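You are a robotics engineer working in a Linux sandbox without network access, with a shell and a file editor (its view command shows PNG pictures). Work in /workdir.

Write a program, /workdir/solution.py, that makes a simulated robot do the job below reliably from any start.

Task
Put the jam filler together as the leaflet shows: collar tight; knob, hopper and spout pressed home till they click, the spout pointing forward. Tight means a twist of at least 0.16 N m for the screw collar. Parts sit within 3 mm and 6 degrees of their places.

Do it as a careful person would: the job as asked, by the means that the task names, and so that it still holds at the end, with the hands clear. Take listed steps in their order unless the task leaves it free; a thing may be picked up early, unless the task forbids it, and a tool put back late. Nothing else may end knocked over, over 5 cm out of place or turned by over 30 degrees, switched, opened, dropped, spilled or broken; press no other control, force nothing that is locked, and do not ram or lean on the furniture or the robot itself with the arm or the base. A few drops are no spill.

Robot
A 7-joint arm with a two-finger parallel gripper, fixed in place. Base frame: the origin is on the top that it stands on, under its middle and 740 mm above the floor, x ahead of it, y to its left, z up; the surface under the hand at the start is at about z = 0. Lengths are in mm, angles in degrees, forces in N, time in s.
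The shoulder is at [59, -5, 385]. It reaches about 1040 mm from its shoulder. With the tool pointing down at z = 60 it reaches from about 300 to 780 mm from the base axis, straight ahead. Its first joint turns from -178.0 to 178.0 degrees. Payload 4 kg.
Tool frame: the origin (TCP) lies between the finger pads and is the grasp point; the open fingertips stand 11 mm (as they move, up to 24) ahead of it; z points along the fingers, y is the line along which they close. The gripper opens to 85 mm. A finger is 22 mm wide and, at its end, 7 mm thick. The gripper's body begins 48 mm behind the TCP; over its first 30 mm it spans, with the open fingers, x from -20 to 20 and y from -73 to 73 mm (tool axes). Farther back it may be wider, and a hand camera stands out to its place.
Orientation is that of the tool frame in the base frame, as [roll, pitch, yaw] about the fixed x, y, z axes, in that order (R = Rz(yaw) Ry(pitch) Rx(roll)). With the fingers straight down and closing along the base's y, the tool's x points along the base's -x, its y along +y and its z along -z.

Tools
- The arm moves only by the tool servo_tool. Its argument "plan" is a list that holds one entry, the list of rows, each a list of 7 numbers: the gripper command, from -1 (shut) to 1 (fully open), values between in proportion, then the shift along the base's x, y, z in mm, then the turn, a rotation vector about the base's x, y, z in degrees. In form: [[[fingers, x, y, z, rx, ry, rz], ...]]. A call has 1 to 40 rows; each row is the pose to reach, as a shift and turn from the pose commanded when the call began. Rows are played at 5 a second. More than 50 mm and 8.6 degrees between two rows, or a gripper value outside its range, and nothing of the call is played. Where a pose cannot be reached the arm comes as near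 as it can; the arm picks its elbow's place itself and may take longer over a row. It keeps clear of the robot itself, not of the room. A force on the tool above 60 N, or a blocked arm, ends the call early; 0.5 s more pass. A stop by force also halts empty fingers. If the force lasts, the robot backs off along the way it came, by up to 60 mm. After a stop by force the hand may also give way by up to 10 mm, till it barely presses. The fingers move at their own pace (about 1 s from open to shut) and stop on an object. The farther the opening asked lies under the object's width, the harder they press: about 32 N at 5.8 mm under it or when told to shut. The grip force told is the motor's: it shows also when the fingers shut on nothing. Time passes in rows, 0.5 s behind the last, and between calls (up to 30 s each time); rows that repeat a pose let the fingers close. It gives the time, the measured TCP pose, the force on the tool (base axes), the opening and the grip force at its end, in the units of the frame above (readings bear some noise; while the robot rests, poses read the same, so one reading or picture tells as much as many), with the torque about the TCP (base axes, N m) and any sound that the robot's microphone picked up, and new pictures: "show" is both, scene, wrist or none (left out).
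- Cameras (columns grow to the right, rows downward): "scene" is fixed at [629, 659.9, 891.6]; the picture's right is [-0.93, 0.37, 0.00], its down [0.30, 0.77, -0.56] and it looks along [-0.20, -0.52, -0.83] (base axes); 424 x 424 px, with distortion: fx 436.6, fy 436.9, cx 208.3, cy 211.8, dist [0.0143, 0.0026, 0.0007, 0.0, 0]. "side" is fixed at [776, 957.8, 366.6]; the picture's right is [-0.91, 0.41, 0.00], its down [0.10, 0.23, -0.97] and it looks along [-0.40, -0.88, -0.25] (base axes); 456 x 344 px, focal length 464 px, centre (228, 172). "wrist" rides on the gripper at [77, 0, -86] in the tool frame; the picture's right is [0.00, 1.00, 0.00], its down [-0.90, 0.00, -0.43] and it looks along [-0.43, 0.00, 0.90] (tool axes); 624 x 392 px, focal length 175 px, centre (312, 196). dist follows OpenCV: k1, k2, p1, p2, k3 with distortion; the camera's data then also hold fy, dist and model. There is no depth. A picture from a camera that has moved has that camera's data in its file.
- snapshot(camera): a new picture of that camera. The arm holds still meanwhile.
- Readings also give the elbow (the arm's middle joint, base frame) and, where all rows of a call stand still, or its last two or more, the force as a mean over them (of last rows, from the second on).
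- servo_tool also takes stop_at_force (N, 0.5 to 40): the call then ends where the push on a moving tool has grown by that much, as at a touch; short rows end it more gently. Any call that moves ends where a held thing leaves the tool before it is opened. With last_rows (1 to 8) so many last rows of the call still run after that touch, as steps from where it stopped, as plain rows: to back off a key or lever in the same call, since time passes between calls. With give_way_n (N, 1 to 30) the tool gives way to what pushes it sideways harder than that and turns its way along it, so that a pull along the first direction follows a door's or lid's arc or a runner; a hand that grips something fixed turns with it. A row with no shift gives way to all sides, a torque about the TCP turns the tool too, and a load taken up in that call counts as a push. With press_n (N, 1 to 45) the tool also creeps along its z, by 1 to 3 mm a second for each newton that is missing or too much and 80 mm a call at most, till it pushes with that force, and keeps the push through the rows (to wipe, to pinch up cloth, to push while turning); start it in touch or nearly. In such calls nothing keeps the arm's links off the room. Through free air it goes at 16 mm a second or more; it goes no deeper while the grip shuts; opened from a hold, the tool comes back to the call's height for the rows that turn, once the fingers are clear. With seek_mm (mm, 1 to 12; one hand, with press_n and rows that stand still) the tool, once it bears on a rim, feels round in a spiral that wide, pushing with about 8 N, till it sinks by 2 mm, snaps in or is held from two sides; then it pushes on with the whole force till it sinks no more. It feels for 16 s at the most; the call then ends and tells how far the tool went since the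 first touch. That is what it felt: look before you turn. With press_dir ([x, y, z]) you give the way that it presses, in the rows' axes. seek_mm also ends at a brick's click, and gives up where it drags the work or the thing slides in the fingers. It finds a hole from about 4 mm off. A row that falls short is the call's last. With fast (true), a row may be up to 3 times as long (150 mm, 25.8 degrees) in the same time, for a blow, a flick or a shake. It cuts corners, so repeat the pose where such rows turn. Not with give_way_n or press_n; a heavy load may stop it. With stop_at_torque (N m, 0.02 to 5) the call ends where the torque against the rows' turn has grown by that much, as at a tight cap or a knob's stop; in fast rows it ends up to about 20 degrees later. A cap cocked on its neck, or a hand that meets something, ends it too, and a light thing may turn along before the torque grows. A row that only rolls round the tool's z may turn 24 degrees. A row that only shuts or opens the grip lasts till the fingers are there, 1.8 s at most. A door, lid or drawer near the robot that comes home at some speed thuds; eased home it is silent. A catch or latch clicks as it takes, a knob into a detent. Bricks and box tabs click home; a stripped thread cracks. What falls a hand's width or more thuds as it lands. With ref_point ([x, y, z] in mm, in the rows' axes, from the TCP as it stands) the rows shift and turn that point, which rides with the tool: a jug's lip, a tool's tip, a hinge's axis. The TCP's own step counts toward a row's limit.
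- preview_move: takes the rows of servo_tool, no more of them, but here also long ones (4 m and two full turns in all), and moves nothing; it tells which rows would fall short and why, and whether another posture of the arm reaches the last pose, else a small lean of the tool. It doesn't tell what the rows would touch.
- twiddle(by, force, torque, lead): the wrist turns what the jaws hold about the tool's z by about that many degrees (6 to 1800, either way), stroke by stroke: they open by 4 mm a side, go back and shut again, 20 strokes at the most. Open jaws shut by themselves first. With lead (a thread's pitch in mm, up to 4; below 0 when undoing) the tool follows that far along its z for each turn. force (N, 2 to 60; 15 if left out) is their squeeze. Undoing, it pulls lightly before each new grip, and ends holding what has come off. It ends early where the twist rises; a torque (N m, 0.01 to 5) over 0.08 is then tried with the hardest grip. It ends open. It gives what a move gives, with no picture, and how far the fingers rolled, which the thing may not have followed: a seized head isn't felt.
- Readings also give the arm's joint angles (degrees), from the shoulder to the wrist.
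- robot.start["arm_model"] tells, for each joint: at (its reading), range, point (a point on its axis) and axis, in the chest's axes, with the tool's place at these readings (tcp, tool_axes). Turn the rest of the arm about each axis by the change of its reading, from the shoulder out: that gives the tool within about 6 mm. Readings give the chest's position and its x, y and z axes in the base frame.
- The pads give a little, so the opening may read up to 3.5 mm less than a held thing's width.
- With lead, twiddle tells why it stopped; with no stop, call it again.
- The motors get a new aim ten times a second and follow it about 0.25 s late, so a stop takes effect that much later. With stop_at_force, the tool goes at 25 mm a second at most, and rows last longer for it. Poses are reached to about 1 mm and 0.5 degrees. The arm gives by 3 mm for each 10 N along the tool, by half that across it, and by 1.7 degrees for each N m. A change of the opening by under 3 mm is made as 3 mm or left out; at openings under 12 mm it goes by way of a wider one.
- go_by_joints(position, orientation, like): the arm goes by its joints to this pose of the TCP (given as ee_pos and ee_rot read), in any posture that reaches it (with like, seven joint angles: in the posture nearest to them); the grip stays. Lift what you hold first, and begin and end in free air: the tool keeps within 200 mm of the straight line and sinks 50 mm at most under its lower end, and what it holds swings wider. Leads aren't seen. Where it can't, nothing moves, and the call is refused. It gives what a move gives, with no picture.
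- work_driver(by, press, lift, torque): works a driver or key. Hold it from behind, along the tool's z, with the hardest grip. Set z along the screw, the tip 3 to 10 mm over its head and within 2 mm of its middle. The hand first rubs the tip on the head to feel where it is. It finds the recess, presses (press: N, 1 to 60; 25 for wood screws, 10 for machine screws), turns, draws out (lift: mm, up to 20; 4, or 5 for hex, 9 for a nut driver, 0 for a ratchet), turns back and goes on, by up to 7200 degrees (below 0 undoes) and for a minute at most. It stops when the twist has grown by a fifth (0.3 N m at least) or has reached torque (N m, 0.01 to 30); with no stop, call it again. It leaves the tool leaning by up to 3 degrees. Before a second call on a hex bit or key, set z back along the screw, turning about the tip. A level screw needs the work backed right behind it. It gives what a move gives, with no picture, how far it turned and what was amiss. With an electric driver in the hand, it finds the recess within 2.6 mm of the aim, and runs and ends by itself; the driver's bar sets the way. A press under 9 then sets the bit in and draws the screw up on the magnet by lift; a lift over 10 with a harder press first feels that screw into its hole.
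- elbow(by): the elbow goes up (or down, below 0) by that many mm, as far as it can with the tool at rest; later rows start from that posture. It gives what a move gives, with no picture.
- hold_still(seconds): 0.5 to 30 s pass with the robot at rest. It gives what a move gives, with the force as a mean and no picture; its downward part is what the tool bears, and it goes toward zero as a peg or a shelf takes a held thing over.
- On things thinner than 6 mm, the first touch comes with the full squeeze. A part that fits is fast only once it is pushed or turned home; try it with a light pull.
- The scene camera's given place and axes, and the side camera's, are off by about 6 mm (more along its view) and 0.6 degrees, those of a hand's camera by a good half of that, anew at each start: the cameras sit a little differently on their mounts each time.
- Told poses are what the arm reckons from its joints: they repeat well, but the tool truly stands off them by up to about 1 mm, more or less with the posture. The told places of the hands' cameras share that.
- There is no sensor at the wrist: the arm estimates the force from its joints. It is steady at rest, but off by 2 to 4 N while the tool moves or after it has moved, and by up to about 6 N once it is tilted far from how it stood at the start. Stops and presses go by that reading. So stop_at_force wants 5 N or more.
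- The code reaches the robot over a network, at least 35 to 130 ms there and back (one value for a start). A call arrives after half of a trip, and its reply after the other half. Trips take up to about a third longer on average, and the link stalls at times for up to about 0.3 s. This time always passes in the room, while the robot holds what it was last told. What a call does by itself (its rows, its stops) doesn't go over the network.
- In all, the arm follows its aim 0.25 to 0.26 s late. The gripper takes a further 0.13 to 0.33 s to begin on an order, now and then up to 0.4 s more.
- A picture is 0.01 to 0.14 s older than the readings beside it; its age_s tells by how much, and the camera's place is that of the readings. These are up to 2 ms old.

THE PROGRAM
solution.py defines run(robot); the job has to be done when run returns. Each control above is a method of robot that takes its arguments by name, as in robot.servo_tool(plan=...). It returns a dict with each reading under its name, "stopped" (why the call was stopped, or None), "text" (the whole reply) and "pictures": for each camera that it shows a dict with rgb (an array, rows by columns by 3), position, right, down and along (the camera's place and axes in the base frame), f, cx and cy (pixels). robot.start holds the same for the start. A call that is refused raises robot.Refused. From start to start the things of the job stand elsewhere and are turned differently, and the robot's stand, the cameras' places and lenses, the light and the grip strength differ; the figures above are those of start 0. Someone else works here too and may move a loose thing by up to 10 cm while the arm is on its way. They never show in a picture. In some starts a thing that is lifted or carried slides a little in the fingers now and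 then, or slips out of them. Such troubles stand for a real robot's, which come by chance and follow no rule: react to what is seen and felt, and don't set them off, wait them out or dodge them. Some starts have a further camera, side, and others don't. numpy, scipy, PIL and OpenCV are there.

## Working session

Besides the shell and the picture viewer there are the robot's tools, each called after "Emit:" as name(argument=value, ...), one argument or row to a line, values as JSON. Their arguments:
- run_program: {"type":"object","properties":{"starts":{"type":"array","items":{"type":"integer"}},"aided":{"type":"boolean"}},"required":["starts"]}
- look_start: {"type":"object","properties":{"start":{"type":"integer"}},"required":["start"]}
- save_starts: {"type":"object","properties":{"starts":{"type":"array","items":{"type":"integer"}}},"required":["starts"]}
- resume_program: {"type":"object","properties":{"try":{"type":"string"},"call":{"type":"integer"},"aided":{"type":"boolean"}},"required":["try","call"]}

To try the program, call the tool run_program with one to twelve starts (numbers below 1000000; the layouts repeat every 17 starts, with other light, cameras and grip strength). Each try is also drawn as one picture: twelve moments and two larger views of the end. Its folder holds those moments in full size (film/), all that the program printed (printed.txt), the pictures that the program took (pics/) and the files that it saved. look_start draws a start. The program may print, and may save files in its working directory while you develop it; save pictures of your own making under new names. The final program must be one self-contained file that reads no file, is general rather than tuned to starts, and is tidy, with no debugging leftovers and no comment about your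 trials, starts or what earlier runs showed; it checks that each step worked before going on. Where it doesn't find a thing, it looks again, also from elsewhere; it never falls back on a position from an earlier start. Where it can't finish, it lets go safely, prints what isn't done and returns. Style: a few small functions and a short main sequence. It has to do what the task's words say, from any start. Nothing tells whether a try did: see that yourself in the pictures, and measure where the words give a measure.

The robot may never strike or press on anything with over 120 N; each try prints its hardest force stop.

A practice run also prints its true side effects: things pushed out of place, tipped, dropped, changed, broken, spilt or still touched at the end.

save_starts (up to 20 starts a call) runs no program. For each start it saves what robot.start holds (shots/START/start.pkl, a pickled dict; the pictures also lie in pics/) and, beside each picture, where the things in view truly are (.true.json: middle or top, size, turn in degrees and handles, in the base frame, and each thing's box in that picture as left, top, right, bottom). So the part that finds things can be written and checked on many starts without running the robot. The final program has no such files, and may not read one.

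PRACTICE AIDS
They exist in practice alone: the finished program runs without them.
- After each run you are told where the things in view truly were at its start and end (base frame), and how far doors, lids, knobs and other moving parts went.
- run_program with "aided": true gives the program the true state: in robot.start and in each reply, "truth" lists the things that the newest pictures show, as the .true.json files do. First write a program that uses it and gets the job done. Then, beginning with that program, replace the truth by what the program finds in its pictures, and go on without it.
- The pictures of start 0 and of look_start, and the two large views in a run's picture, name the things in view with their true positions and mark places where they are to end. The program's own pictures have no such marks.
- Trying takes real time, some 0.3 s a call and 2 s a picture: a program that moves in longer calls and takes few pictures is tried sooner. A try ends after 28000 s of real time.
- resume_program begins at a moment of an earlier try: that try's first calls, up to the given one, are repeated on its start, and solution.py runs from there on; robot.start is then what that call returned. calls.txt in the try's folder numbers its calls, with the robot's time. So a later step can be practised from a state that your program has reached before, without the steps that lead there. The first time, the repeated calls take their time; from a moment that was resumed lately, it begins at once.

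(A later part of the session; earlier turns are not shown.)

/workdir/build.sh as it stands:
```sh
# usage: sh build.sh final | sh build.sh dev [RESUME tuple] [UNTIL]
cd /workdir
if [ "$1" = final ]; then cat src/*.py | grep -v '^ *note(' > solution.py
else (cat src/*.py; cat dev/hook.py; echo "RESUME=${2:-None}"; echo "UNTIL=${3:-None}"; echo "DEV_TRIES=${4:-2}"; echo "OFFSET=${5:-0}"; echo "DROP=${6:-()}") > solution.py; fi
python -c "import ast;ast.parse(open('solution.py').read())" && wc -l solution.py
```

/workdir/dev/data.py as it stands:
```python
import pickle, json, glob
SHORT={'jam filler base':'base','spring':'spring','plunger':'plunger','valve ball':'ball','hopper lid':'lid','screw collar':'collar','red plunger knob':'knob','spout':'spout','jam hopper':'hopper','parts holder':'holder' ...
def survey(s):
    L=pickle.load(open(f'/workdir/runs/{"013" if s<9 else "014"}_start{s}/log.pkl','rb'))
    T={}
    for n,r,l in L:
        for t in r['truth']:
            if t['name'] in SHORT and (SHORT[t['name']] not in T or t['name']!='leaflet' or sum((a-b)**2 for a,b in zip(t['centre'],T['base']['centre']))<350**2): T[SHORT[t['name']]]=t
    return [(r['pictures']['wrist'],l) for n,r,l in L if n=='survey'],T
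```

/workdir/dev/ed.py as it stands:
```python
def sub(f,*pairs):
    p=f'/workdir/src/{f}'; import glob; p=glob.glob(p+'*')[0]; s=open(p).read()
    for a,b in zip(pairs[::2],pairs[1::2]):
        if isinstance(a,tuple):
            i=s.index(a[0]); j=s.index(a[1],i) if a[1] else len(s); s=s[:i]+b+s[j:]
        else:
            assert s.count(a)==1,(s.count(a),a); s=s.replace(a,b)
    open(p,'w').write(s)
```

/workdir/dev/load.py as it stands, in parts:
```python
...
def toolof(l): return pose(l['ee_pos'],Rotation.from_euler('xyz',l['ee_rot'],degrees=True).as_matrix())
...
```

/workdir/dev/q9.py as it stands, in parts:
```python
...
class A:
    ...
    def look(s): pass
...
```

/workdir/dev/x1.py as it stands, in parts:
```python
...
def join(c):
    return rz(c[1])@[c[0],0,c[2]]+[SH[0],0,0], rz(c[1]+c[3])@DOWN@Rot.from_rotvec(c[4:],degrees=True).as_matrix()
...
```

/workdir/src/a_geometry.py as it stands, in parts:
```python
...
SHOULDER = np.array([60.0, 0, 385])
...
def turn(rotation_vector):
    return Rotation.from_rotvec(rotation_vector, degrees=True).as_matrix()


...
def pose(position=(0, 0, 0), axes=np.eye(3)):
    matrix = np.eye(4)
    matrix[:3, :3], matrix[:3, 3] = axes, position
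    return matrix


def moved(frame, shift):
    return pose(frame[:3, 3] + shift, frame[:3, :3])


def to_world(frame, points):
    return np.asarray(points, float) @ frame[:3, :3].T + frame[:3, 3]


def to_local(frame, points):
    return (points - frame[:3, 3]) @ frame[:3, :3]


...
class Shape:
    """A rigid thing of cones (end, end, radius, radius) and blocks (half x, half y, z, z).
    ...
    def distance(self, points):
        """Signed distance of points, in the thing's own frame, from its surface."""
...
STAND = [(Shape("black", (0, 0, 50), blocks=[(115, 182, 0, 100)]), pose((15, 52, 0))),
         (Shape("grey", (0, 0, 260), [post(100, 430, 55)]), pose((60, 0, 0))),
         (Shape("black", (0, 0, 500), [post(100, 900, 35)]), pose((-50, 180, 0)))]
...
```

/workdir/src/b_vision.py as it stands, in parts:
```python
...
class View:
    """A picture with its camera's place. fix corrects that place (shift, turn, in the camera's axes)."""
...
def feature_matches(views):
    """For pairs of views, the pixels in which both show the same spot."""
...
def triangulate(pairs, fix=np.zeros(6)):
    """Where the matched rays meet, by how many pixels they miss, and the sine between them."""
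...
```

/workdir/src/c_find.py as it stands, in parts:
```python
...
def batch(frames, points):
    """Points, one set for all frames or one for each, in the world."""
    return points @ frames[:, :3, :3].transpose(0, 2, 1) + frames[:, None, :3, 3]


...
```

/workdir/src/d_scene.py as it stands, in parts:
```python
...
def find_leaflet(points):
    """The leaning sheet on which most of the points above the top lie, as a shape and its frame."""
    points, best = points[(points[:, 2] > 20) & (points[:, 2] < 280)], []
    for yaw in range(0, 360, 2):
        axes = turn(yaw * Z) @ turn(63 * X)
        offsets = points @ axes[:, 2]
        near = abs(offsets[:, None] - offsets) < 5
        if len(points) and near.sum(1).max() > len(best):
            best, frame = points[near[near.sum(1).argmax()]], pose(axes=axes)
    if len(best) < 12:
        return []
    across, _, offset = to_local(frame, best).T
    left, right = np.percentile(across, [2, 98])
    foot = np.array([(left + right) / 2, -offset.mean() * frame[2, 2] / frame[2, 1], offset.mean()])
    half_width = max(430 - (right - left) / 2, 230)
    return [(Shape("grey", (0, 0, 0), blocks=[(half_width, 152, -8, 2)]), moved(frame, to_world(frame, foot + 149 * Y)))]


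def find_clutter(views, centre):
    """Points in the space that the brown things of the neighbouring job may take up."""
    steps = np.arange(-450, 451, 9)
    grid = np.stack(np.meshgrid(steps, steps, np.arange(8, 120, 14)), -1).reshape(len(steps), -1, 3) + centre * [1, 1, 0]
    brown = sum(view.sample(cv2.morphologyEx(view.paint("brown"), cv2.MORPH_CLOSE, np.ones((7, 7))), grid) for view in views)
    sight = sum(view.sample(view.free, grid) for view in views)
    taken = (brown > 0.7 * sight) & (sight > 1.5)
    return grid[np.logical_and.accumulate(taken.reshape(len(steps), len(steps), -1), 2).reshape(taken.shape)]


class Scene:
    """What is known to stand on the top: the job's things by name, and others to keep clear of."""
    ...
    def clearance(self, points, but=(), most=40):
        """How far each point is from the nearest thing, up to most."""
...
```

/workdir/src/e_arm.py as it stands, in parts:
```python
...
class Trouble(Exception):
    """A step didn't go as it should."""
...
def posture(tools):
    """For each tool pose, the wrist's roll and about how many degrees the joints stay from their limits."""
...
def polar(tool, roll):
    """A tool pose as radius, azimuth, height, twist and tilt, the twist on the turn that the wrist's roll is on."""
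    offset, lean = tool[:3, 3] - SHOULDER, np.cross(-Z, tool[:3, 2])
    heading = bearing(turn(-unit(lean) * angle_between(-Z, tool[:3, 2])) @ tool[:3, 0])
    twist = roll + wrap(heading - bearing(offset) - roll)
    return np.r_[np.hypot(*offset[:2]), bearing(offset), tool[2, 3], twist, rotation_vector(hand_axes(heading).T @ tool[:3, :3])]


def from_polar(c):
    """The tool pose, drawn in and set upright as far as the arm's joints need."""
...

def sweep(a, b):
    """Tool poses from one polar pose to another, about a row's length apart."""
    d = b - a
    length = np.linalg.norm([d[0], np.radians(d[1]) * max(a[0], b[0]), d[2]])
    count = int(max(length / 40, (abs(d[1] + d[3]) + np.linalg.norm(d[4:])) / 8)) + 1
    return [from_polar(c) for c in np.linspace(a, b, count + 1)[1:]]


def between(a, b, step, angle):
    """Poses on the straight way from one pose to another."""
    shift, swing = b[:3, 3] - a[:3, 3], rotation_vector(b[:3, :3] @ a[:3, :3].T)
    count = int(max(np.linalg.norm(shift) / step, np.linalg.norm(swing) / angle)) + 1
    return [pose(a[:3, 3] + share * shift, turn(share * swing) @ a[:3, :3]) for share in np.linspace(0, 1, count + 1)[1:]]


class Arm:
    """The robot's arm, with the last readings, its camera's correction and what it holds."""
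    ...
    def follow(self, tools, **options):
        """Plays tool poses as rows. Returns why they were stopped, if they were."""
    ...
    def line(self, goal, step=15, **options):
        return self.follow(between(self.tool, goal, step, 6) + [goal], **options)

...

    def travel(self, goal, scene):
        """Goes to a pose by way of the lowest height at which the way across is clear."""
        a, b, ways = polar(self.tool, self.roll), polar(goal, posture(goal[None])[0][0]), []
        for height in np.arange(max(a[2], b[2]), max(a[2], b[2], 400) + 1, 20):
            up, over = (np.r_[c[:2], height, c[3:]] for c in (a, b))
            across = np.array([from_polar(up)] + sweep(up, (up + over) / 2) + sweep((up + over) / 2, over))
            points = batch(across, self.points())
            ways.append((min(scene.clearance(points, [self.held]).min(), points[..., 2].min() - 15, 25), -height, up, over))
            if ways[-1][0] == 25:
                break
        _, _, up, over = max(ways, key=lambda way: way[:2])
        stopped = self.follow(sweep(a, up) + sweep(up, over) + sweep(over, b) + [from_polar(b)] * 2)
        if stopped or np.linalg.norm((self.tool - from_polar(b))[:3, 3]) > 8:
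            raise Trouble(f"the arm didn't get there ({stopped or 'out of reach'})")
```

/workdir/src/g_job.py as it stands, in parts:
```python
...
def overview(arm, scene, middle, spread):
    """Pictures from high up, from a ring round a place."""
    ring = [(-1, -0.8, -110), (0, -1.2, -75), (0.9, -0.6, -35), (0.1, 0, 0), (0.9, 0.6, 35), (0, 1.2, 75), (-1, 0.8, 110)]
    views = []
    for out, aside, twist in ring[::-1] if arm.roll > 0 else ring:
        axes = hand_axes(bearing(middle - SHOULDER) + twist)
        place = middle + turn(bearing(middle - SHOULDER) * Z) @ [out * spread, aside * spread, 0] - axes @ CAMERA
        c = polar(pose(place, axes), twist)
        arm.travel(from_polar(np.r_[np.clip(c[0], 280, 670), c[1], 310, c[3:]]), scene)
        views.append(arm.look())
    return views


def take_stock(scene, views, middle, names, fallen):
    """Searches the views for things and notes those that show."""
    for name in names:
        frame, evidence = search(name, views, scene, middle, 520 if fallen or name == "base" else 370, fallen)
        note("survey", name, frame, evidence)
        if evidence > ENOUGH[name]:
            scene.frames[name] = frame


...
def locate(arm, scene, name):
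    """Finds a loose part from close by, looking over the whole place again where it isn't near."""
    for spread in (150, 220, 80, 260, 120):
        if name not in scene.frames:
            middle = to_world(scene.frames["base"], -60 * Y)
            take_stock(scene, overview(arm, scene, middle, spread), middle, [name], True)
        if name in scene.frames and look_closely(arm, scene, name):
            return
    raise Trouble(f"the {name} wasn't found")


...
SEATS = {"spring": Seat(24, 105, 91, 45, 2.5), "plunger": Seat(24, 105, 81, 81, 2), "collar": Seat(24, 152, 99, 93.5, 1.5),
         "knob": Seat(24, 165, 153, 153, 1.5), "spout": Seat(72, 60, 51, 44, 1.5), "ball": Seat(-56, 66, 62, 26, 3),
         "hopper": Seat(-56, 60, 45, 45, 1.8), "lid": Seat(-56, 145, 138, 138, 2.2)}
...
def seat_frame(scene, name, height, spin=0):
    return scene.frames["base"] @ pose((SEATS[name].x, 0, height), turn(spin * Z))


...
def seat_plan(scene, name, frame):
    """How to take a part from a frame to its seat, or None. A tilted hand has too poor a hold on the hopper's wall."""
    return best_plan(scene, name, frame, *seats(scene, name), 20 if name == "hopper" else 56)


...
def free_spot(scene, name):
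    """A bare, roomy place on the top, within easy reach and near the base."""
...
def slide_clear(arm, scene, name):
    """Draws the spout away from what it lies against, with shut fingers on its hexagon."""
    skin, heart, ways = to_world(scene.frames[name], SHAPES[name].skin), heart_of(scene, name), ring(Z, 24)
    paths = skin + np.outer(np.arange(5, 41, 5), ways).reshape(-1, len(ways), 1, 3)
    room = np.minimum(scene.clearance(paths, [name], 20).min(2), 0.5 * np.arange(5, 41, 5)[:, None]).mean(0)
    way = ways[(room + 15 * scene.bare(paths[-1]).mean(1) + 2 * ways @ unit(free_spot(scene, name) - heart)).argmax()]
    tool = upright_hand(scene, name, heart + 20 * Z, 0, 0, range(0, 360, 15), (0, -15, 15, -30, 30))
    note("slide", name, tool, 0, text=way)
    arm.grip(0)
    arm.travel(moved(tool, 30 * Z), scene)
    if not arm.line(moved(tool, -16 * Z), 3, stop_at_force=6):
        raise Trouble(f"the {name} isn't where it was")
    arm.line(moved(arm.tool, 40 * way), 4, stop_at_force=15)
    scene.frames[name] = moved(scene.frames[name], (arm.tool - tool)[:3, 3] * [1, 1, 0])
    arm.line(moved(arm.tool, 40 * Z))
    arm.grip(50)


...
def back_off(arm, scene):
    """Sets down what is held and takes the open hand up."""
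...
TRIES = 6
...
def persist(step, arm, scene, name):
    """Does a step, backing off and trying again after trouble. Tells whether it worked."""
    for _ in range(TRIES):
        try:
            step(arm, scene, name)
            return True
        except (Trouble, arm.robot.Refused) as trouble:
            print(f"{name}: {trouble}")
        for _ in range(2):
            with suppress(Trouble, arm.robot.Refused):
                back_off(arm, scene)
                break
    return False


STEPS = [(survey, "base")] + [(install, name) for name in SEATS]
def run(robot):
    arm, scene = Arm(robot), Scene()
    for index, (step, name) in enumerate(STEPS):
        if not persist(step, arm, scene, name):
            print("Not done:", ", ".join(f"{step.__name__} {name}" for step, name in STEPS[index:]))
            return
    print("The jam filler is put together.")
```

```bash
cd /workdir && cat > /tmp/e1.py <<'EOF'
exec(open('/workdir/dev/ed.py').read())
sub('d_',
'''    """The leaning sheet on which most of the points above the top lie, as a shape and its frame."""''',
'''    """The leaning sheet on which most of the points above the top lie and the wall behind it, as shapes with frames."""''',
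('''    half_width = max(430''', '\n\n\ndef find_clutter'),
'''    half_width, middle = max(430 - (right - left) / 2, 230), to_world(frame, foot + 149 * Y)
    upright = frame[:3, :3] @ turn(-63 * X)
    return [(Shape("grey", (0, 0, 0), blocks=[(half_width, 152, -250, 2)]), moved(frame, middle)),
            (Shape("grey", (0, 0, 0), blocks=[(900, 200, 0, 900)]), pose(middle * [1, 1, 0] + upright @ (310 * Y), upright))]''')
sub('e_',
('def sweep(a, b):', 'def between('),
'''def sweep(corners, step):
    """Tool poses along a chain of polar poses, about a step apart."""
    tools = [from_polar(corners[0])]
    for a, b in pairwise(corners):
        d = b - a
        count = int(max(np.hypot(span(a, b), d[2]) / step, (abs(d[1] + d[3]) + np.linalg.norm(d[4:])) / 8)) + 1
        tools += [from_polar(c) for c in np.linspace(a, b, count + 1)[1:]]
    return tools


''',
'def sweep(corners, step):',
'''def span(a, b):
    """The level distance between two polar poses."""
    return np.hypot(b[0] - a[0], np.radians(b[1] - a[1]) * max(a[0], b[0]))


def sweep(corners, step):''',
('    def travel(self, goal, scene):', None),
'''    def way_across(self, a, b, scene):
        """The corners of the lowest clear way from above one polar pose to above another. A load rises late."""
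        ways = []
        for height in np.arange(a[2] if self.held else max(a[2], b[2]), max(a[2], b[2], 400) + 21, 20):
            rise = max(b[2] - height, 0)
            foot = a + (b - a) * max(1 - rise / (1.5 * span(a, b) + 1), 0)
            corners = [np.r_[c[:2], z, c[3:]] for c, z in ((a, height), (foot, height), (b, height + rise))]
            points = batch(np.array(sweep(corners, 30)), self.points())
            room = min(scene.clearance(points, [self.held]).min(), points[..., 2].min() - 15)
            if room > 25:
                return corners
            ways.append((room, corners))
        room, corners = max(ways, key=itemgetter(0))
        if room < 3:
            raise Trouble("there is no clear way")
        return corners

    def travel(self, goal, scene):
        """Goes to a pose by a clear way, gently with a load."""
        a, b = polar(self.tool, self.roll), polar(goal, posture(goal[None])[0][0])
        way = sweep([a, *self.way_across(a, b, scene), b], 24 if self.held else 40)[1:]
        if stopped := self.follow(way + way[-1:] * 2):
            reached = np.linalg.norm((np.array(way) - self.tool)[:, :3, 3], axis=1).argmin()
            self.follow(way[:reached][:-4:-1])
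        if stopped or np.linalg.norm((self.tool - way[-1])[:3, 3]) > 8:
            raise Trouble(f"the arm didn't get there ({stopped or 'out of reach'})")
''')
sub('g_',
('''        arm.travel(from_polar(np.r_[np.clip(c[0], 280, 670)''', '\n\n\ndef take_stock'),
'''        tool = from_polar(np.r_[np.clip(c[0], 280, 670), c[1], 310, c[3:]])
        if scene.clearance(to_world(tool, arm.points())).min() > 20:
            arm.travel(tool, scene)
            views.append(arm.look())
    if len(views) < 2:
        raise Trouble("there is no room to look from")
    return views''',
('''    for spread in (150, 220, 80, 260, 120):''', '''        if name in scene.frames and look_closely'''),
'''    for x, y, spread in ((0, -60, 150), (0, -120, 220), (280, -100, 150), (-280, -100, 150), (0, -300, 150), (0, -60, 80)):
        if name not in scene.frames:
            middle = to_world(scene.frames["base"], (x, y, 0))
            take_stock(scene, overview(arm, scene, middle, spread), middle, [name], True)
''',
'''    arm.line(moved(arm.tool, 40 * way), 4, stop_at_force=15)
''',
'''    arm.follow([moved(arm.tool, max(far, 0) * way) for far in range(-24, 41, 4)], press_n=9, press_dir=[0, 0, -1])
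''',
('''    for _ in range(TRIES):''', '\n\n\nSTEPS ='),
'''    for attempt in range(TRIES):
        try:
            if attempt:
                back_off(arm, scene)
            step(arm, scene, name)
            return True
        except (Trouble, arm.robot.Refused) as trouble:
            print(f"{name}: {trouble}")
    return False


def give_up(arm, scene, steps):
    """Lets go safely and tells what is left."""
    for _ in range(3):
        with suppress(Trouble, arm.robot.Refused):
            back_off(arm, scene)
            break
    print("Not done:", ", ".join(f"{step.__name__} {name}" for step, name in steps))''',
'''            print("Not done:", ", ".join(f"{step.__name__} {name}" for step, name in STEPS[index:]))
            return
''','''            give_up(arm, scene, STEPS[index:])
            return
''')
EOF
python /tmp/e1.py && cat > dev/t21.py <<'EOF'
# wall model and carrying ways in all layouts
exec(open('/workdir/dev/load.py').read())
import data
FIX=pickle.load(open('/workdir/dev/fix.pkl','rb'))
class R: start=dict(finger_gap=85,ee_pos=[400,0,300],ee_rot=[180,0,180],text='',**{'joint angles':[0]*7})
for s in eval(sys.argv[1]):
    S,T=data.survey(s); V=[View(p,toolof(l),l['finger_gap'],FIX[s]) for p,l in S]
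    sc=Scene(); P,miss,sine=triangulate(feature_matches(V)); sc.others=STAND+find_leaflet(P[(abs(miss)<1)&(sine>.12)]); sc.views=V
    sc.frames=pickle.load(open(f'/workdir/dev/fr{s}.pkl','rb')); sc.clutter=cKDTree(np.r_[find_clutter(V,sc.frames['base'][:3,3]),np.zeros((1,3))])
    W,F=sc.others[-1]; B=sc.frames['base']
    out=f"{s}: wall to base {W.distance(to_local(F,B[:3,3][None]))[0]:.0f} shoulder {W.distance(to_local(F,SHOULDER[None]))[0]:.0f} spot {to_local(B,free_spot(sc,'spout'))[:2].round()}"
    for n in SEATS:
        p=seat_plan(sc,n,sc.frames[n])
        if p:
            arm=Arm(R); arm.held=n; arm.hold=np.linalg.inv(p.grasp.tool); arm.gap=p.grasp.width
            t0=moved(sc.frames[n]@p.grasp.tool,32*Z); t1=moved(p.goal@p.grasp.tool,(SEATS[n].mouth-SEATS[n].free+55)*Z)
            a,b=polar(t0,posture(t0[None])[0][0]),polar(t1,posture(t1[None])[0][0]); t=time.time()
            try:
                c=arm.way_across(a,b,sc); pts=batch(np.array(sweep(c,10)),arm.points())
                out+=f" {n[:3]} {a[2]:.0f}>{c[0][2]:.0f}>{b[2]:.0f} r{sc.clearance(pts,[n]).min():.0f}"
            except Trouble as e: out+=f" {n} {e}"
        sc.frames[n]=seat_frame(sc,n,SEATS[n].end); sc.fitted.add(n)
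    print(out,flush=True)
EOF
(python dev/t21.py "range(0,17,2)" & python dev/t21.py "range(1,17,2)"; wait) 2>&1 | sort -n
```

```text
0: wall to base 348 shoulder 607 spot [  13. -333.] spr 79>179>207 r27 plu 117>217>245 r27 col 61>221>236 r27 kno 69>229>257 r27 spo 65>265>152 r40 bal 61>141>150 r26 hop 144>264>217 r34 lid 73>233>241 r27
1: wall to base 337 shoulder 578 spot [  73. -239.] spr 79>179>207 r27 plu 117>217>245 r27 col 61>221>236 r27 kno 69>229>257 r27 spo 60>260>152 r39 bal 59>179>148 r38 lid 73>233>241 r27
2: wall to base 317 shoulder 604 spot [ -18. -304.] spr 79>179>207 r27 plu 117>217>245 r27 col 61>221>236 r27 kno 69>229>257 r27 spo 60>260>152 r40 bal 61>241>150 r34 hop 144>264>217 r34 lid 73>233>241 r28
3: wall to base 322 shoulder 673 spot [202.  28.] spr 79>179>207 r27 plu 117>217>245 r27 col 61>221>236 r27 kno 68>228>256 r27 bal 61>181>150 r33 hop 144>264>217 r34 lid 73>233>241 r27
4: wall to base 327 shoulder 616 spot [  43. -283.] spr 79>179>207 r27 plu 117>217>245 r27 col 61>221>236 r27 kno 69>229>257 r27 spo 62>262>154 r39 bal 61>121>150 r26 hop 144>264>217 r34 lid 73>213>241 r24
5: wall to base 356 shoulder 618 spot [-41. 318.] spr 79>179>207 r27 plu 117>217>245 r27 col 61>221>236 r27 kno 69>229>257 r27 bal 61>241>150 r36 hop 144>324>217 r40 lid 73>253>241 r35
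6: wall to base 342 shoulder 631 spot [250. 111.] spr 79>179>207 r27 plu 117>217>245 r27 col 61>221>236 r27 kno 69>229>257 r27 spo 59>259>152 r37 bal 61>121>150 r26 hop 144>264>217 r34 lid 73>233>241 r27
7: wall to base 347 shoulder 653 spot [  79. -248.] spr 79>179>207 r27 plu 117>217>245 r27 col 61>221>236 r27 kno 69>229>257 r27 spo 62>242>151 r36 bal 61>221>150 r28 lid 73>233>241 r27
8: wall to base 302 shoulder 588 spot [ 134. -225.] spr 79>179>207 r27 plu 117>217>245 r27 col 61>221>236 r27 kno 69>229>257 r27 spo 60>240>153 r33 bal 61>181>150 r31 lid 73>233>241 r27
9: wall to base 293 shoulder 668 spot [189.  28.] spr 79>179>207 r27 plu 117>217>245 r27 col 61>221>236 r27 kno 69>229>257 r27 bal 61>221>150 r27 lid 73>233>241 r26
10: wall to base 327 shoulder 584 spot [  84. -241.] spr 79>179>207 r27 plu 117>217>245 r27 col 61>221>236 r27 kno 69>229>257 r27 spo 61>241>153 r33 bal 61>181>150 r29 lid 73>233>241 r27
11: wall to base 319 shoulder 606 spot [ -24. -340.] spr 79>179>207 r27 plu 117>217>245 r27 col 59>219>234 r27 kno 69>229>257 r27 spo 57>257>156 r33 bal 61>141>150 r26 hop 144>264>217 r34 lid 73>233>241 r26
12: wall to base 323 shoulder 539 spot [ 188. -249.] spr 79>179>207 r27 plu 117>217>245 r27 col 61>221>236 r27 kno 69>229>257 r27 bal 61>181>150 r31 lid 73>233>241 r26
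13: wall to base 346 shoulder 584 spot [ -76. -228.] spr 79>179>207 r27 plu 117>217>245 r27 col 61>221>236 r27 kno 69>229>257 r27 bal 61>121>150 r26 hop 144>264>217 r34 lid 73>253>241 r36
14: wall to base 289 shoulder 620 spot [250.  80.] spr 79>179>207 r27 plu 117>217>245 r27 col 61>221>236 r27 kno 69>229>257 r27 bal 61>181>150 r31 hop 144>264>217 r34 lid 73>233>241 r26
15: wall to base 326 shoulder 614 spot [ 143. -222.] spr 79>179>207 r27 plu 117>217>245 r27 col 61>221>236 r27 kno 69>229>257 r27 bal 61>221>150 r26 lid 73>233>241 r27
16: wall to base 327 shoulder 610 spot [ 182. -231.] spr 79>179>207 r27 plu 117>217>245 r27 col 61>221>236 r27 kno 69>229>257 r27 spo 61>261>154 r38 bal 61>161>150 r28 lid 73>233>241 r26
```

```bash
cd /workdir && cat > /tmp/e2.py <<'EOF'
exec(open('/workdir/dev/ed.py').read())
sub('e_',
('''            rise = max(b[2] - height, 0)''', '''            points = batch(np.array(sweep(corners, 30))'''),
'''            top = max(b[2], height)
            foot, crest = (b + (a - b) * min(far / (span(a, b) + 1), 1) for far in (90 + (top - height) / 1.5, 90))
            corners = [np.r_[c[:2], z, c[3:]] for c, z in ((a, height), (foot, height), (crest, top), (b, top))]
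''',
'''        count = int(max(np.hypot(span(a, b), d[2]) / step, (abs(d[1] + d[3]) + np.linalg.norm(d[4:])) / 8)) + 1
''','''        count = int(np.ceil(max(np.hypot(span(a, b), d[2]) / step, (abs(d[1] + d[3]) + np.linalg.norm(d[4:])) / 8) - 0.01))
''',
'''b], 24 if self.held else 40)[1:]''','''b], 24 if self.held else 40)''',
'''self.follow(way + way[-1:] * 2)''','''self.follow(way[1:] + way[-1:] * 2)''')
EOF
python /tmp/e2.py; (python dev/t21.py "range(0,17,2)" & python dev/t21.py "range(1,17,2)"; wait) 2>&1 | sort -n | cut -d']' -f2
```

```text
 spr 79>99>207 r40 plu 117>137>245 r40 col 61>81>236 r40 kno 69>89>257 r40 spo 65>265>152 r40 bal 61>81>150 r26 hop 144>264>217 r34 lid 73>93>241 r31
 spr 79>99>207 r40 plu 117>137>245 r40 col 61>81>236 r40 kno 69>89>257 r40 spo 60>260>152 r39 bal 59>179>148 r38 lid 73>93>241 r31
 spr 79>99>207 r40 plu 117>137>245 r40 col 61>81>236 r40 kno 69>89>257 r40 spo 60>260>152 r40 bal 61>241>150 r34 hop 144>264>217 r34 lid 73>93>241 r26
 spr 79>99>207 r40 plu 117>137>245 r40 col 61>81>236 r31 kno 68>88>256 r40 bal 61>181>150 r33 hop 144>264>217 r34 lid 73>113>241 r26
 spr 79>99>207 r40 plu 117>137>245 r40 col 61>81>236 r40 kno 69>89>257 r40 spo 62>262>154 r39 bal 61>81>150 r26 hop 144>264>217 r34 lid 73>93>241 r32
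 spr 79>99>207 r30 plu 117>137>245 r33 col 61>81>236 r40 kno 69>89>257 r40 bal 61>241>150 r36 hop 144>324>217 r40 lid 73>253>241 r35
 spr 79>99>207 r40 plu 117>137>245 r40 col 61>81>236 r40 kno 69>89>257 r40 spo 59>259>152 r37 bal 61>81>150 r26 hop 144>264>217 r34 lid 73>93>241 r30
 spr 79>99>207 r40 plu 117>137>245 r40 col 61>81>236 r40 kno 69>89>257 r40 spo 62>242>151 r36 bal 61>221>150 r28 lid 73>93>241 r32
 spr 79>99>207 r40 plu 117>137>245 r40 col 61>81>236 r40 kno 69>89>257 r40 spo 60>240>153 r33 bal 61>181>150 r31 lid 73>93>241 r31
 spr 79>99>207 r40 plu 117>137>245 r40 col 61>81>236 r40 kno 69>89>257 r40 bal 61>221>150 r27 lid 73>93>241 r31
 spr 79>99>207 r40 plu 117>137>245 r40 col 61>81>236 r35 kno 69>89>257 r40 spo 61>241>153 r33 bal 61>181>150 r29 lid 73>93>241 r31
 spr 79>99>207 r40 plu 117>137>245 r35 col 59>79>234 r40 kno 69>89>257 r40 spo 57>257>156 r33 bal 61>101>150 r26 hop 144>264>217 r34 lid 73>93>241 r29
 spr 79>99>207 r40 plu 117>137>245 r40 col 61>81>236 r40 kno 69>89>257 r40 bal 61>181>150 r31 lid 73>93>241 r31
 spr 79>99>207 r32 plu 117>137>245 r40 col 61>81>236 r33 kno 69>89>257 r40 bal 61>81>150 r26 hop 144>264>217 r34 lid 73>133>241 r25
 spr 79>99>207 r38 plu 117>137>245 r40 col 61>81>236 r40 kno 69>89>257 r40 bal 61>181>150 r31 hop 144>264>217 r34 lid 73>93>241 r29
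 spr 79>99>207 r40 plu 117>137>245 r40 col 61>81>236 r40 kno 69>109>257 r38 bal 61>221>150 r26 lid 73>153>241 r29
 spr 79>99>207 r40 plu 117>137>245 r40 col 61>81>236 r40 kno 69>89>257 r37 spo 61>261>154 r38 bal 61>81>150 r26 lid 73>133>241 r26
```

```bash
cd /workdir && sh build.sh dev None None 4
```

```text
1616 solution.py
```

Emit:
run_program(
  starts=[14,0,2,6,8,10,11,16],
  aided=true,
)

```text
start 14: the program ran to its end; ended at 796 s after 375 calls; force stops 0; side effects: none; picture: runs/025_start14/film.png
truly, at the start (base frame, mm): jam filler base middle [340.0, 375.0, 53.0], turned -90.0 degrees; spring middle [83.0, 312.0, 18.0], turned -13.0 degrees; plunger middle [191.0, 199.0, 42.0], turned -18.0 degrees; valve ball middle [277.0, 513.0, 9.0], turned -38.0 degrees; hopper lid middle [149.0, 412.0, 17.0], turned 76.0 degrees; screw collar middle [215.0, 301.0, 9.0], turned 12.0 degrees; red plunger knob middle [332.0, 198.0, 14.0], turned 81.0 degrees; spout middle [107.0, 544.0, 10.0], turned 129.0 degrees; jam hopper middle [344.0, 596.0, 60.0], turned 95.0 degrees; parts holder middle [269.0, 589.0, 13.0], turned -85.0 degrees
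truly, at the end (base frame, mm): jam filler base middle [340.0, 375.0, 53.0], turned -90.0 degrees; spring middle [339.0, 351.0, 63.0], turned 5.0 degrees; plunger middle [340.0, 350.0, 123.0], turned -23.0 degrees; valve ball middle [339.0, 429.0, 35.0], turned 84.0 degrees; hopper lid middle [340.0, 430.0, 155.0], turned 60.0 degrees; screw collar middle [340.0, 350.0, 102.0], turned 11.0 degrees; red plunger knob middle [340.0, 350.0, 167.0], turned 82.0 degrees; spout middle [314.0, 302.0, 74.0], turned -90.0 degrees; jam hopper middle [340.0, 430.0, 95.0], turned 66.0 degrees; leaflet middle [548.0, 376.0, 133.0], turned -80.0 degrees; parts holder middle [269.0, 589.0, 13.0], turned -85.0 degrees; gingerbread chimney middle [330.0, 70.0, 20.0], turned -90.0 degrees
The jam filler is put together.

start 0: the program ran to its end; ended at 753 s after 305 calls; force stops 0; side effects: none; picture: runs/025_start0/film.png
truly, at the start (base frame, mm): jam filler base middle [541.0, 83.0, 53.0], turned -134.0 degrees; spring middle [343.0, -83.0, 18.0], turned 155.0 degrees; plunger middle [571.0, -39.0, 42.0], turned -93.0 degrees; valve ball middle [359.0, 173.0, 9.0], turned 83.0 degrees; hopper lid middle [444.0, 287.0, 17.0], turned 15.0 degrees; screw collar middle [409.0, -177.0, 9.0], turned 79.0 degrees; red plunger knob middle [351.0, 31.0, 14.0], turned -23.0 degrees; spout middle [642.0, 298.0, 7.0], turned 30.0 degrees; jam hopper middle [730.0, 144.0, 60.0], turned 57.0 degrees; parts holder middle [642.0, 209.0, 13.0], turned -137.0 degrees
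truly, at the end (base frame, mm): jam filler base middle [541.0, 83.0, 53.0], turned -134.0 degrees; spring middle [524.0, 67.0, 63.0], turned 165.0 degrees; plunger middle [524.0, 65.0, 123.0], turned -87.0 degrees; valve ball middle [359.0, 173.0, 9.0], turned 83.0 degrees; hopper lid middle [444.0, 287.0, 17.0], turned 15.0 degrees; screw collar middle [524.0, 65.0, 102.0], turned 87.0 degrees; red plunger knob middle [524.0, 65.0, 167.0], turned -25.0 degrees; spout middle [266.0, 299.0, 7.0], turned -160.0 degrees; jam hopper middle [730.0, 144.0, 60.0], turned 57.0 degrees; parts holder middle [642.0, 209.0, 13.0], turned -137.0 degrees
spout: the spout isn't where it was
spout: the arm didn't get there (out of reach)
spout: the spout left the fingers
spout: the arm didn't get there (out of reach)
Not done: install spout, install ball, install hopper, install lid

start 2: the program ran to its end; ended at 607 s after 270 calls; force stops 0; side effects: none; picture: runs/025_start2/film.png
truly, at the start (base frame, mm): jam filler base middle [512.0, 37.0, 53.0], turned -133.0 degrees; spring middle [399.0, 178.0, 18.0], turned -157.0 degrees; plunger middle [340.0, -16.0, 42.0], turned -50.0 degrees; valve ball middle [430.0, -96.0, 9.0], turned 115.0 degrees; hopper lid middle [470.0, 218.0, 17.0], turned 45.0 degrees; screw collar middle [373.0, 107.0, 9.0], turned 21.0 degrees; red plunger knob middle [318.0, -84.0, 14.0], turned 166.0 degrees; spout middle [509.0, 317.0, 7.0], turned -57.0 degrees; jam hopper middle [696.0, 136.0, 60.0], turned 45.0 degrees; parts holder middle [643.0, 188.0, 13.0], turned -135.0 degrees; leaflet middle [626.0, -175.0, 133.0], turned -135.0 degrees
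truly, at the end (base frame, mm): jam filler base middle [512.0, 37.0, 53.0], turned -133.0 degrees; spring middle [495.0, 19.0, 63.0], turned -101.0 degrees; plunger middle [496.0, 19.0, 123.0], turned -47.0 degrees; valve ball middle [430.0, -96.0, 9.0], turned 115.0 degrees; hopper lid middle [470.0, 218.0, 17.0], turned 45.0 degrees; screw collar middle [495.0, 19.0, 102.0], turned 18.0 degrees; red plunger knob middle [496.0, 19.0, 167.0], turned -161.0 degrees; spout middle [440.0, -3.0, 74.0], turned -120.0 degrees; jam hopper middle [696.0, 136.0, 60.0], turned 45.0 degrees; leaflet middle [626.0, -175.0, 133.0], turned -135.0 degrees; gingerbread chimney middle [283.0, -184.0, 20.0], turned -135.0 degrees; parts holder middle [643.0, 188.0, 13.0], turned -135.0 degrees; door gable middle [255.0, -319.0, 62.0], turned -135.0 degrees; window gable middle [285.0, -349.0, 62.0], turned -135.0 degrees; gingerbread wall middle [226.0, -289.0, 40.0], turned -135.0 degrees; gingerbread roof middle [176.0, -128.0, 10.0], turned -135.0 degrees
spout: the spout left the fingers
spout: the arm didn't get there (out of reach)
spout: the arm didn't get there (out of reach)
spout: the arm didn't get there (out of reach)
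Not done: install spout, install ball, install hopper, install lid

start 6: the program ran to its end; ended at 710 s after 333 calls; force stops 0; side effects: none; picture: runs/025_start6/film.png
truly, at the start (base frame, mm): jam filler base middle [483.0, 23.0, 53.0], turned -138.0 degrees; spring middle [621.0, -8.0, 18.0], turned -15.0 degrees; plunger middle [320.0, -1.0, 42.0], turned 174.0 degrees; valve ball middle [474.0, 180.0, 9.0], turned 25.0 degrees; hopper lid middle [361.0, 236.0, 17.0], turned 112.0 degrees; screw collar middle [387.0, 97.0, 9.0], turned -168.0 degrees; red plunger knob middle [323.0, -129.0, 14.0], turned 118.0 degrees; spout middle [584.0, 320.0, 7.0], turned -63.0 degrees; jam hopper middle [689.0, 115.0, 60.0], turned 44.0 degrees; leaflet middle [661.0, -157.0, 133.0], turned -134.0 degrees; gingerbread chimney middle [283.0, -184.0, 20.0], turned -135.0 degrees; parts holder middle [637.0, 169.0, 13.0], turned -136.0 degrees; door gable middle [255.0, -319.0, 62.0], turned -135.0 degrees; window gable middle [285.0, -349.0, 62.0], turned -135.0 degrees
truly, at the end (base frame, mm): jam filler base middle [483.0, 23.0, 53.0], turned -138.0 degrees; spring middle [465.0, 6.0, 63.0], turned -26.0 degrees; plunger middle [465.0, 6.0, 123.0], turned 179.0 degrees; valve ball middle [524.0, 61.0, 35.0], turned 41.0 degrees; hopper lid middle [524.0, 61.0, 155.0], turned 115.0 degrees; screw collar middle [465.0, 6.0, 102.0], turned -169.0 degrees; red plunger knob middle [465.0, 6.0, 167.0], turned 142.0 degrees; spout middle [412.0, -7.0, 74.0], turned -138.0 degrees; jam hopper middle [524.0, 60.0, 95.0], turned 38.0 degrees; parts holder middle [637.0, 169.0, 13.0], turned -136.0 degrees; leaflet middle [661.0,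 -157.0, 133.0], turned -134.0 degrees; gingerbread chimney middle [283.0, -184.0, 20.0], turned -135.0 degrees
The jam filler is put together.

start 8: the program ran to its end; ended at 781 s after 385 calls; force stops 0; side effects: none; picture: runs/025_start8/film.png
truly, at the start (base frame, mm): jam filler base middle [365.0, 540.0, 53.0], turned -114.0 degrees; spring middle [237.0, 372.0, 18.0], turned 62.0 degrees; plunger middle [239.0, 624.0, 42.0], turned 95.0 degrees; valve ball middle [144.0, 789.0, 9.0], turned 79.0 degrees; hopper lid middle [88.0, 673.0, 17.0], turned 66.0 degrees; screw collar middle [222.0, 521.0, 9.0], turned -15.0 degrees; red plunger knob middle [116.0, 407.0, 14.0], turned -119.0 degrees; spout middle [128.0, 514.0, 7.0], turned -85.0 degrees; jam hopper middle [342.0, 744.0, 60.0], turned -135.0 degrees; gingerbread chimney middle [330.0, 270.0, 20.0], turned -90.0 degrees; door gable middle [406.0, 155.0, 62.0], turned -90.0 degrees; gingerbread wall middle [364.0, 155.0, 40.0], turned -90.0 degrees; gingerbread wall middle [322.0, 155.0, 40.0], turned -90.0 degrees; leaflet middle [583.0, 513.0, 133.0], turned -92.0 degrees; window gable middle [448.0, 155.0, 62.0], turned -90.0 degrees; gingerbread roof middle [215.0, 234.0, 10.0], turned -90.0 degrees
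truly, at the end (base frame, mm): jam filler base middle [365.0, 540.0, 53.0], turned -114.0 degrees; spring middle [355.0, 519.0, 63.0], turned 78.0 degrees; plunger middle [355.0, 518.0, 123.0], turned 96.0 degrees; valve ball middle [388.0, 592.0, 35.0], turned -23.0 degrees; hopper lid middle [388.0, 591.0, 155.0], turned 56.0 degrees; screw collar middle [355.0, 518.0, 102.0], turned -13.0 degrees; red plunger knob middle [355.0, 518.0, 167.0], turned -117.0 degrees; spout middle [312.0, 486.0, 74.0], turned -117.0 degrees; jam hopper middle [388.0, 590.0, 95.0], turned 49.0 degrees; leaflet middle [583.0, 513.0, 133.0], turned -92.0 degrees; parts holder middle [326.0, 733.0, 13.0], turned -92.0 degrees; gingerbread chimney middle [330.0, 270.0, 20.0], turned -90.0 degrees; door gable middle [406.0, 155.0, 62.0], turned -90.0 degrees; window gable middle [448.0, 155.0, 62.0], turned -90.0 degrees; gingerbread wall middle [364.0, 155.0, 40.0], turned -90.0 degrees
The jam filler is put together.

start 10: the program ran to its end; ended at 825 s after 393 calls; force stops 0; side effects: none; picture: runs/025_start10/film.png
truly, at the start (base frame, mm): jam filler base middle [647.0, 237.0, 53.0], turned -135.0 degrees; spring middle [497.0, 287.0, 18.0], turned 88.0 degrees; plunger middle [532.0, 103.0, 42.0], turned 53.0 degrees; valve ball middle [746.0, 461.0, 9.0], turned 165.0 degrees; hopper lid middle [561.0, 415.0, 17.0], turned -149.0 degrees; screw collar middle [700.0, 141.0, 9.0], turned -150.0 degrees; red plunger knob middle [476.0, 204.0, 14.0], turned -42.0 degrees; spout middle [440.0, 362.0, 7.0], turned 151.0 degrees; jam hopper middle [810.0, 329.0, 60.0], turned 45.0 degrees; window gable middle [426.0, -137.0, 62.0], turned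 -135.0 degrees; door gable middle [397.0, -107.0, 62.0], turned -135.0 degrees; gingerbread chimney middle [424.0, 28.0, 20.0], turned -135.0 degrees; gingerbread wall middle [367.0, -77.0, 40.0], turned -135.0 degrees; gingerbread wall middle [337.0, -47.0, 40.0], turned -135.0 degrees; leaflet middle [791.0, 36.0, 133.0], turned -135.0 degrees; biscuit rack middle [382.0, -92.0, 10.0], turned -135.0 degrees
truly, at the end (base frame, mm): jam filler base middle [647.0, 237.0, 53.0], turned -135.0 degrees; spring middle [630.0, 220.0, 63.0], turned 80.0 degrees; plunger middle [629.0, 219.0, 123.0], turned 56.0 degrees; hopper lid middle [686.0, 276.0, 155.0], turned -146.0 degrees; screw collar middle [629.0, 219.0, 102.0], turned -155.0 degrees; red plunger knob middle [629.0, 219.0, 167.0], turned -47.0 degrees; spout middle [576.0, 203.0, 74.0], turned -134.0 degrees; jam hopper middle [686.0, 276.0, 95.0], turned -124.0 degrees; leaflet middle [791.0, 36.0, 133.0], turned -135.0 degrees; parts holder middle [756.0, 381.0, 13.0], turned -135.0 degrees; gingerbread chimney middle [424.0, 28.0, 20.0], turned -135.0 degrees; gingerbread roof middle [318.0, 84.0, 10.0], turned -135.0 degrees
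spout: the spout isn't where it was
The jam filler is put together.

start 11: the program ran to its end; ended at 749 s after 353 calls; force stops 0; side effects: none; picture: runs/025_start11/film.png
truly, at the start (base frame, mm): jam filler base middle [520.0, 29.0, 53.0], turned -136.0 degrees; spring middle [347.0, -24.0, 18.0], turned 107.0 degrees; plunger middle [376.0, -111.0, 42.0], turned 92.0 degrees; valve ball middle [578.0, -45.0, 9.0], turned 138.0 degrees; hopper lid middle [402.0, 188.0, 17.0], turned 170.0 degrees; screw collar middle [232.0, 66.0, 9.0], turned 82.0 degrees; red plunger knob middle [441.0, -131.0, 14.0], turned 136.0 degrees; spout middle [538.0, 322.0, 7.0], turned -17.0 degrees; jam hopper middle [699.0, 120.0, 60.0], turned 57.0 degrees; parts holder middle [636.0, 161.0, 13.0], turned -123.0 degrees
truly, at the end (base frame, mm): jam filler base middle [520.0, 29.0, 53.0], turned -136.0 degrees; spring middle [501.0, 12.0, 63.0], turned 96.0 degrees; plunger middle [502.0, 11.0, 123.0], turned 89.0 degrees; valve ball middle [560.0, 68.0, 35.0], turned 115.0 degrees; hopper lid middle [559.0, 68.0, 155.0], turned 165.0 degrees; screw collar middle [502.0, 12.0, 102.0], turned 89.0 degrees; red plunger knob middle [502.0, 11.0, 167.0], turned 161.0 degrees; spout middle [450.0, -2.0, 74.0], turned -138.0 degrees; jam hopper middle [559.0, 68.0, 95.0], turned 39.0 degrees; leaflet middle [664.0, -160.0, 133.0], turned -136.0 degrees; parts holder middle [634.0, 161.0, 13.0], turned -123.0 degrees; gingerbread chimney middle [283.0, -184.0, 20.0], turned -135.0 degrees
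The jam filler is put together.

start 16: the program ran to its end; ended at 597 s after 250 calls; force stops 0; side effects: none; picture: runs/025_start16/film.png
truly, at the start (base frame, mm): jam filler base middle [344.0, 554.0, 53.0], turned -93.0 degrees; spring middle [440.0, 426.0, 18.0], turned -52.0 degrees; plunger middle [186.0, 474.0, 42.0], turned 86.0 degrees; valve ball middle [193.0, 680.0, 9.0], turned -146.0 degrees; hopper lid middle [207.0, 580.0, 17.0], turned 97.0 degrees; screw collar middle [243.0, 398.0, 9.0], turned 23.0 degrees; red plunger knob middle [117.0, 682.0, 14.0], turned -10.0 degrees; spout middle [193.0, 811.0, 7.0], turned -65.0 degrees; jam hopper middle [414.0, 763.0, 60.0], turned 97.0 degrees; gingerbread roof middle [215.0, 234.0, 10.0], turned -90.0 degrees
truly, at the end (base frame, mm): jam filler base middle [344.0, 554.0, 53.0], turned -93.0 degrees; spring middle [342.0, 530.0, 63.0], turned -57.0 degrees; plunger middle [343.0, 530.0, 123.0], turned 81.0 degrees; valve ball middle [193.0, 680.0, 9.0], turned -146.0 degrees; hopper lid middle [207.0, 580.0, 17.0], turned 97.0 degrees; screw collar middle [343.0, 529.0, 102.0], turned 31.0 degrees; red plunger knob middle [343.0, 530.0, 167.0], turned -16.0 degrees; spout middle [89.0, 400.0, 7.0], turned -134.0 degrees; jam hopper middle [414.0, 763.0, 60.0], turned 97.0 degrees; gingerbread roof middle [215.0, 234.0, 10.0], turned -90.0 degrees; gingerbread chimney middle [330.0, 270.0, 20.0], turned -90.0 degrees; gingerbread roof middle [215.0, 122.0, 10.0], turned -90.0 degrees; parts holder middle [339.0, 754.0, 13.0], turned -83.0 degrees; gingerbread wall middle [322.0, 155.0, 40.0], turned -90.0 degrees; gingerbread wall middle [364.0, 155.0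, 40.0], turned -90.0 degrees
spout: the spout isn't where it was
spout: the spout isn't where it was
spout: the spout isn't where it was
spout: the spout left the fingers
Not done: install spout, install ball, install hopper, install lid
```

```bash
cd /workdir && for s in 0 2 16; do echo "== $s"; sed -n '/install spout/,$p' runs/025_start$s/trace.txt | cut -c1-190; done
```

```text
== 0
--- 174 install spout
180 690s close spout 0.18 err [ 2.   2.8 -0. ] tilt 83/81 yaw -3.7 
180 733s aside spout 22.44  width 14 rank 2.5 z 0.2
183 747s hover spout 0.25 err [ 2.   1.9 -0. ] tilt 83/81 yaw -6.1 d [ 0.1 -0.8  0. ] 
201 781s close spout 0.06 err [ 5.8 -1.3 -4.9] tilt 86/90 yaw -105.6 
201 793s wider spout 0.06 err [ 5.9 -1.4 -4.8] tilt 86/90 yaw -103.1 
207 822s close spout 0.23 err [-0.   0.1 -1.6] tilt 90/90 yaw -1.2 
213 843s close spout 0.14 err [-0.5  0.5  1.5] tilt 91/90 yaw -7.4 
213 844s plan spout 13.72  tilt 38 width 23 rank 2.7999999999999994
216 852s hover spout 0.34 err [-2.7  5.3  1.5] tilt 91/90 yaw -5.4 d [-2.1  4.8  0. ] 
spout: the spout isn't where it was
224 871s close spout 0.16 err [-0.   0.5 -1.9] tilt 90/90 yaw -0.8 
224 871s plan spout 16.56  tilt 53 width 23 rank 5.4
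227 880s hover spout 0.33 err [ 0.2 -0.3 -1.9] tilt 90/90 yaw 0.0 d [ 0.2 -0.8  0. ] 
spout: the arm didn't get there (out of reach)
251 939s close spout 0.18 err [0.4 0.1 0.6] tilt 90/90 yaw -2.9 
251 939s plan spout 14.55  tilt 38 width 23 rank 3.1999999999999993
254 947s hover spout 0.35 err [0.2 1.1 0.6] tilt 90/90 yaw -2.4 d [-0.2  1.   0. ] 
262      * [] stopped in row 4: the held thing left the tool; the commanded pose is now the measured one [290.2, 316.2, 57.4] 0.0
spout: the spout left the fingers
278 989s survey spout 0.18 err [ 0.5 -0.   1. ] tilt 89/90 yaw 6.9 
284 1012s close spout 0.20 err [ 0.1  0.3 -1.6] tilt 90/90 yaw 1.2 
284 1012s plan spout 16.52  tilt 53 width 23 rank 5.4
287 1018s hover spout 0.31 err [ 0.1  1.1 -1.6] tilt 90/90 yaw 1.9 d [0.  0.8 0. ] 
spout: the arm didn't get there (out of reach)
Not done: install spout, install ball, install hopper, install lid
== 2
--- 186 install spout
192 713s close spout 0.16 err [ 1.8 -0.3  0.6] tilt 91/90 yaw -8.9 
192 718s plan spout 15.64  tilt 45 width 23 rank 3.0
195 728s hover spout 0.29 err [ 1.9 -0.2  0.6] tilt 91/90 yaw -9.0 d [0.1 0.1 0. ] 
204      * [] stopped in row 5: the held thing left the tool; the commanded pose is now the measured one [489.2, 333.8, 160.1] 0.0
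spout: the spout left the fingers
220 788s survey spout 0.27 err [2.3 0.1 0.1] tilt 87/90 yaw 21.1 
226 819s close spout 0.15 err [ 3.3 -0.3 -2.1] tilt 91/90 yaw -5.2 
226 819s plan spout 17.61  tilt 45 width 23 rank 5.8
229 829s hover spout 0.26 err [ 2.7 -0.2 -2.1] tilt 91/90 yaw -5.8 d [-0.6  0.1  0. ] 
240 849s held spout 0.32 err [ 0.   0.8 -1.6] tilt 0/1 yaw 2.0 d [-1.1 -2.1  1.2] 22.7
240 850s refit base 0.42 err [0.8 0.5 0. ] tilt 0/0 yaw -0.1 sight 0.58
242 853s held spout 0.29 err [ 0.   0.4 -1.3] tilt 0/2 yaw 1.5 d [0.3 0.2 0.1] 22.7
242 854s refit base 0.36 err [0.7 0.6 0.1] tilt 0/0 yaw -0.1 sight 0.54
247 861s lower spout -4.08  True [-0.2 -0.4] [2.0, 0.9, -0.2]
spout: the arm didn't get there (out of reach)
257 877s refit base 0.42 err [1.  0.5 0.1] tilt 0/0 yaw -0.1 sight 0.49
263      * ['heard: snap'] None [462.7, -15.6, 122.9] 0.0
263 885s push spout 24.00  True [-3.0, 1.6, 23.7] [ -0.9   4.6 -11.7]
spout: the arm didn't get there (out of reach)
spout: the arm didn't get there (out of reach)
Not done: install spout, install ball, install hopper, install lid
== 16
--- 177 install spout
183 696s close spout 0.16 err [-0.5  1.2  1.8] tilt 87/90 yaw 12.9 
183 700s plan spout 16.19  tilt 45 width 23 rank 4.199999999999999
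186 710s hover spout 0.33 err [-6.4 -2.3  1.8] tilt 87/90 yaw 16.1 d [-5.9 -3.5 -0. ] 
spout: the spout isn't where it was
194 740s close spout 0.16 err [-0.5  1.3  1.4] tilt 88/90 yaw 11.7 
194 741s plan spout 17.10  tilt 45 width 23 rank 4.199999999999999
197 749s hover spout 0.34 err [-5.5 -1.5  1.4] tilt 88/90 yaw 14.2 d [-5.  -2.8  0. ] 
spout: the spout isn't where it was
205 770s close spout 0.17 err [-0.4  1.1  1.6] tilt 88/90 yaw 10.2 
205 770s plan spout 16.88  tilt 45 width 23 rank 4.199999999999999
208 780s hover spout 0.35 err [-5.  -1.2  1.6] tilt 88/90 yaw 12.2 d [-4.7 -2.3  0. ] 
spout: the spout isn't where it was
216 805s close spout 0.16 err [0.9 1.2 1.3] tilt 87/90 yaw 28.1 
216 825s aside spout 31.91  width 8 rank 8.0 z 0.6
219 842s hover spout 0.28 err [0.  0.4 1.3] tilt 87/90 yaw 26.0 d [-0.9 -0.8  0. ] 
237 875s close spout 0.16 err [ 0.3  0.2 -1.6] tilt 89/90 yaw 4.1 
237 875s plan spout 16.25  tilt 53 width 23 rank 5.4
240 882s hover spout 0.32 err [-0.4 -0.  -1.6] tilt 89/90 yaw 4.1 d [-0.7 -0.2  0. ] 
248      * [] stopped in row 4: the held thing left the tool; the commanded pose is now the measured one [102.0, 450.0, 60.6] 0.0
spout: the spout left the fingers
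Not done: install spout, install ball, install hopper, install lid
```

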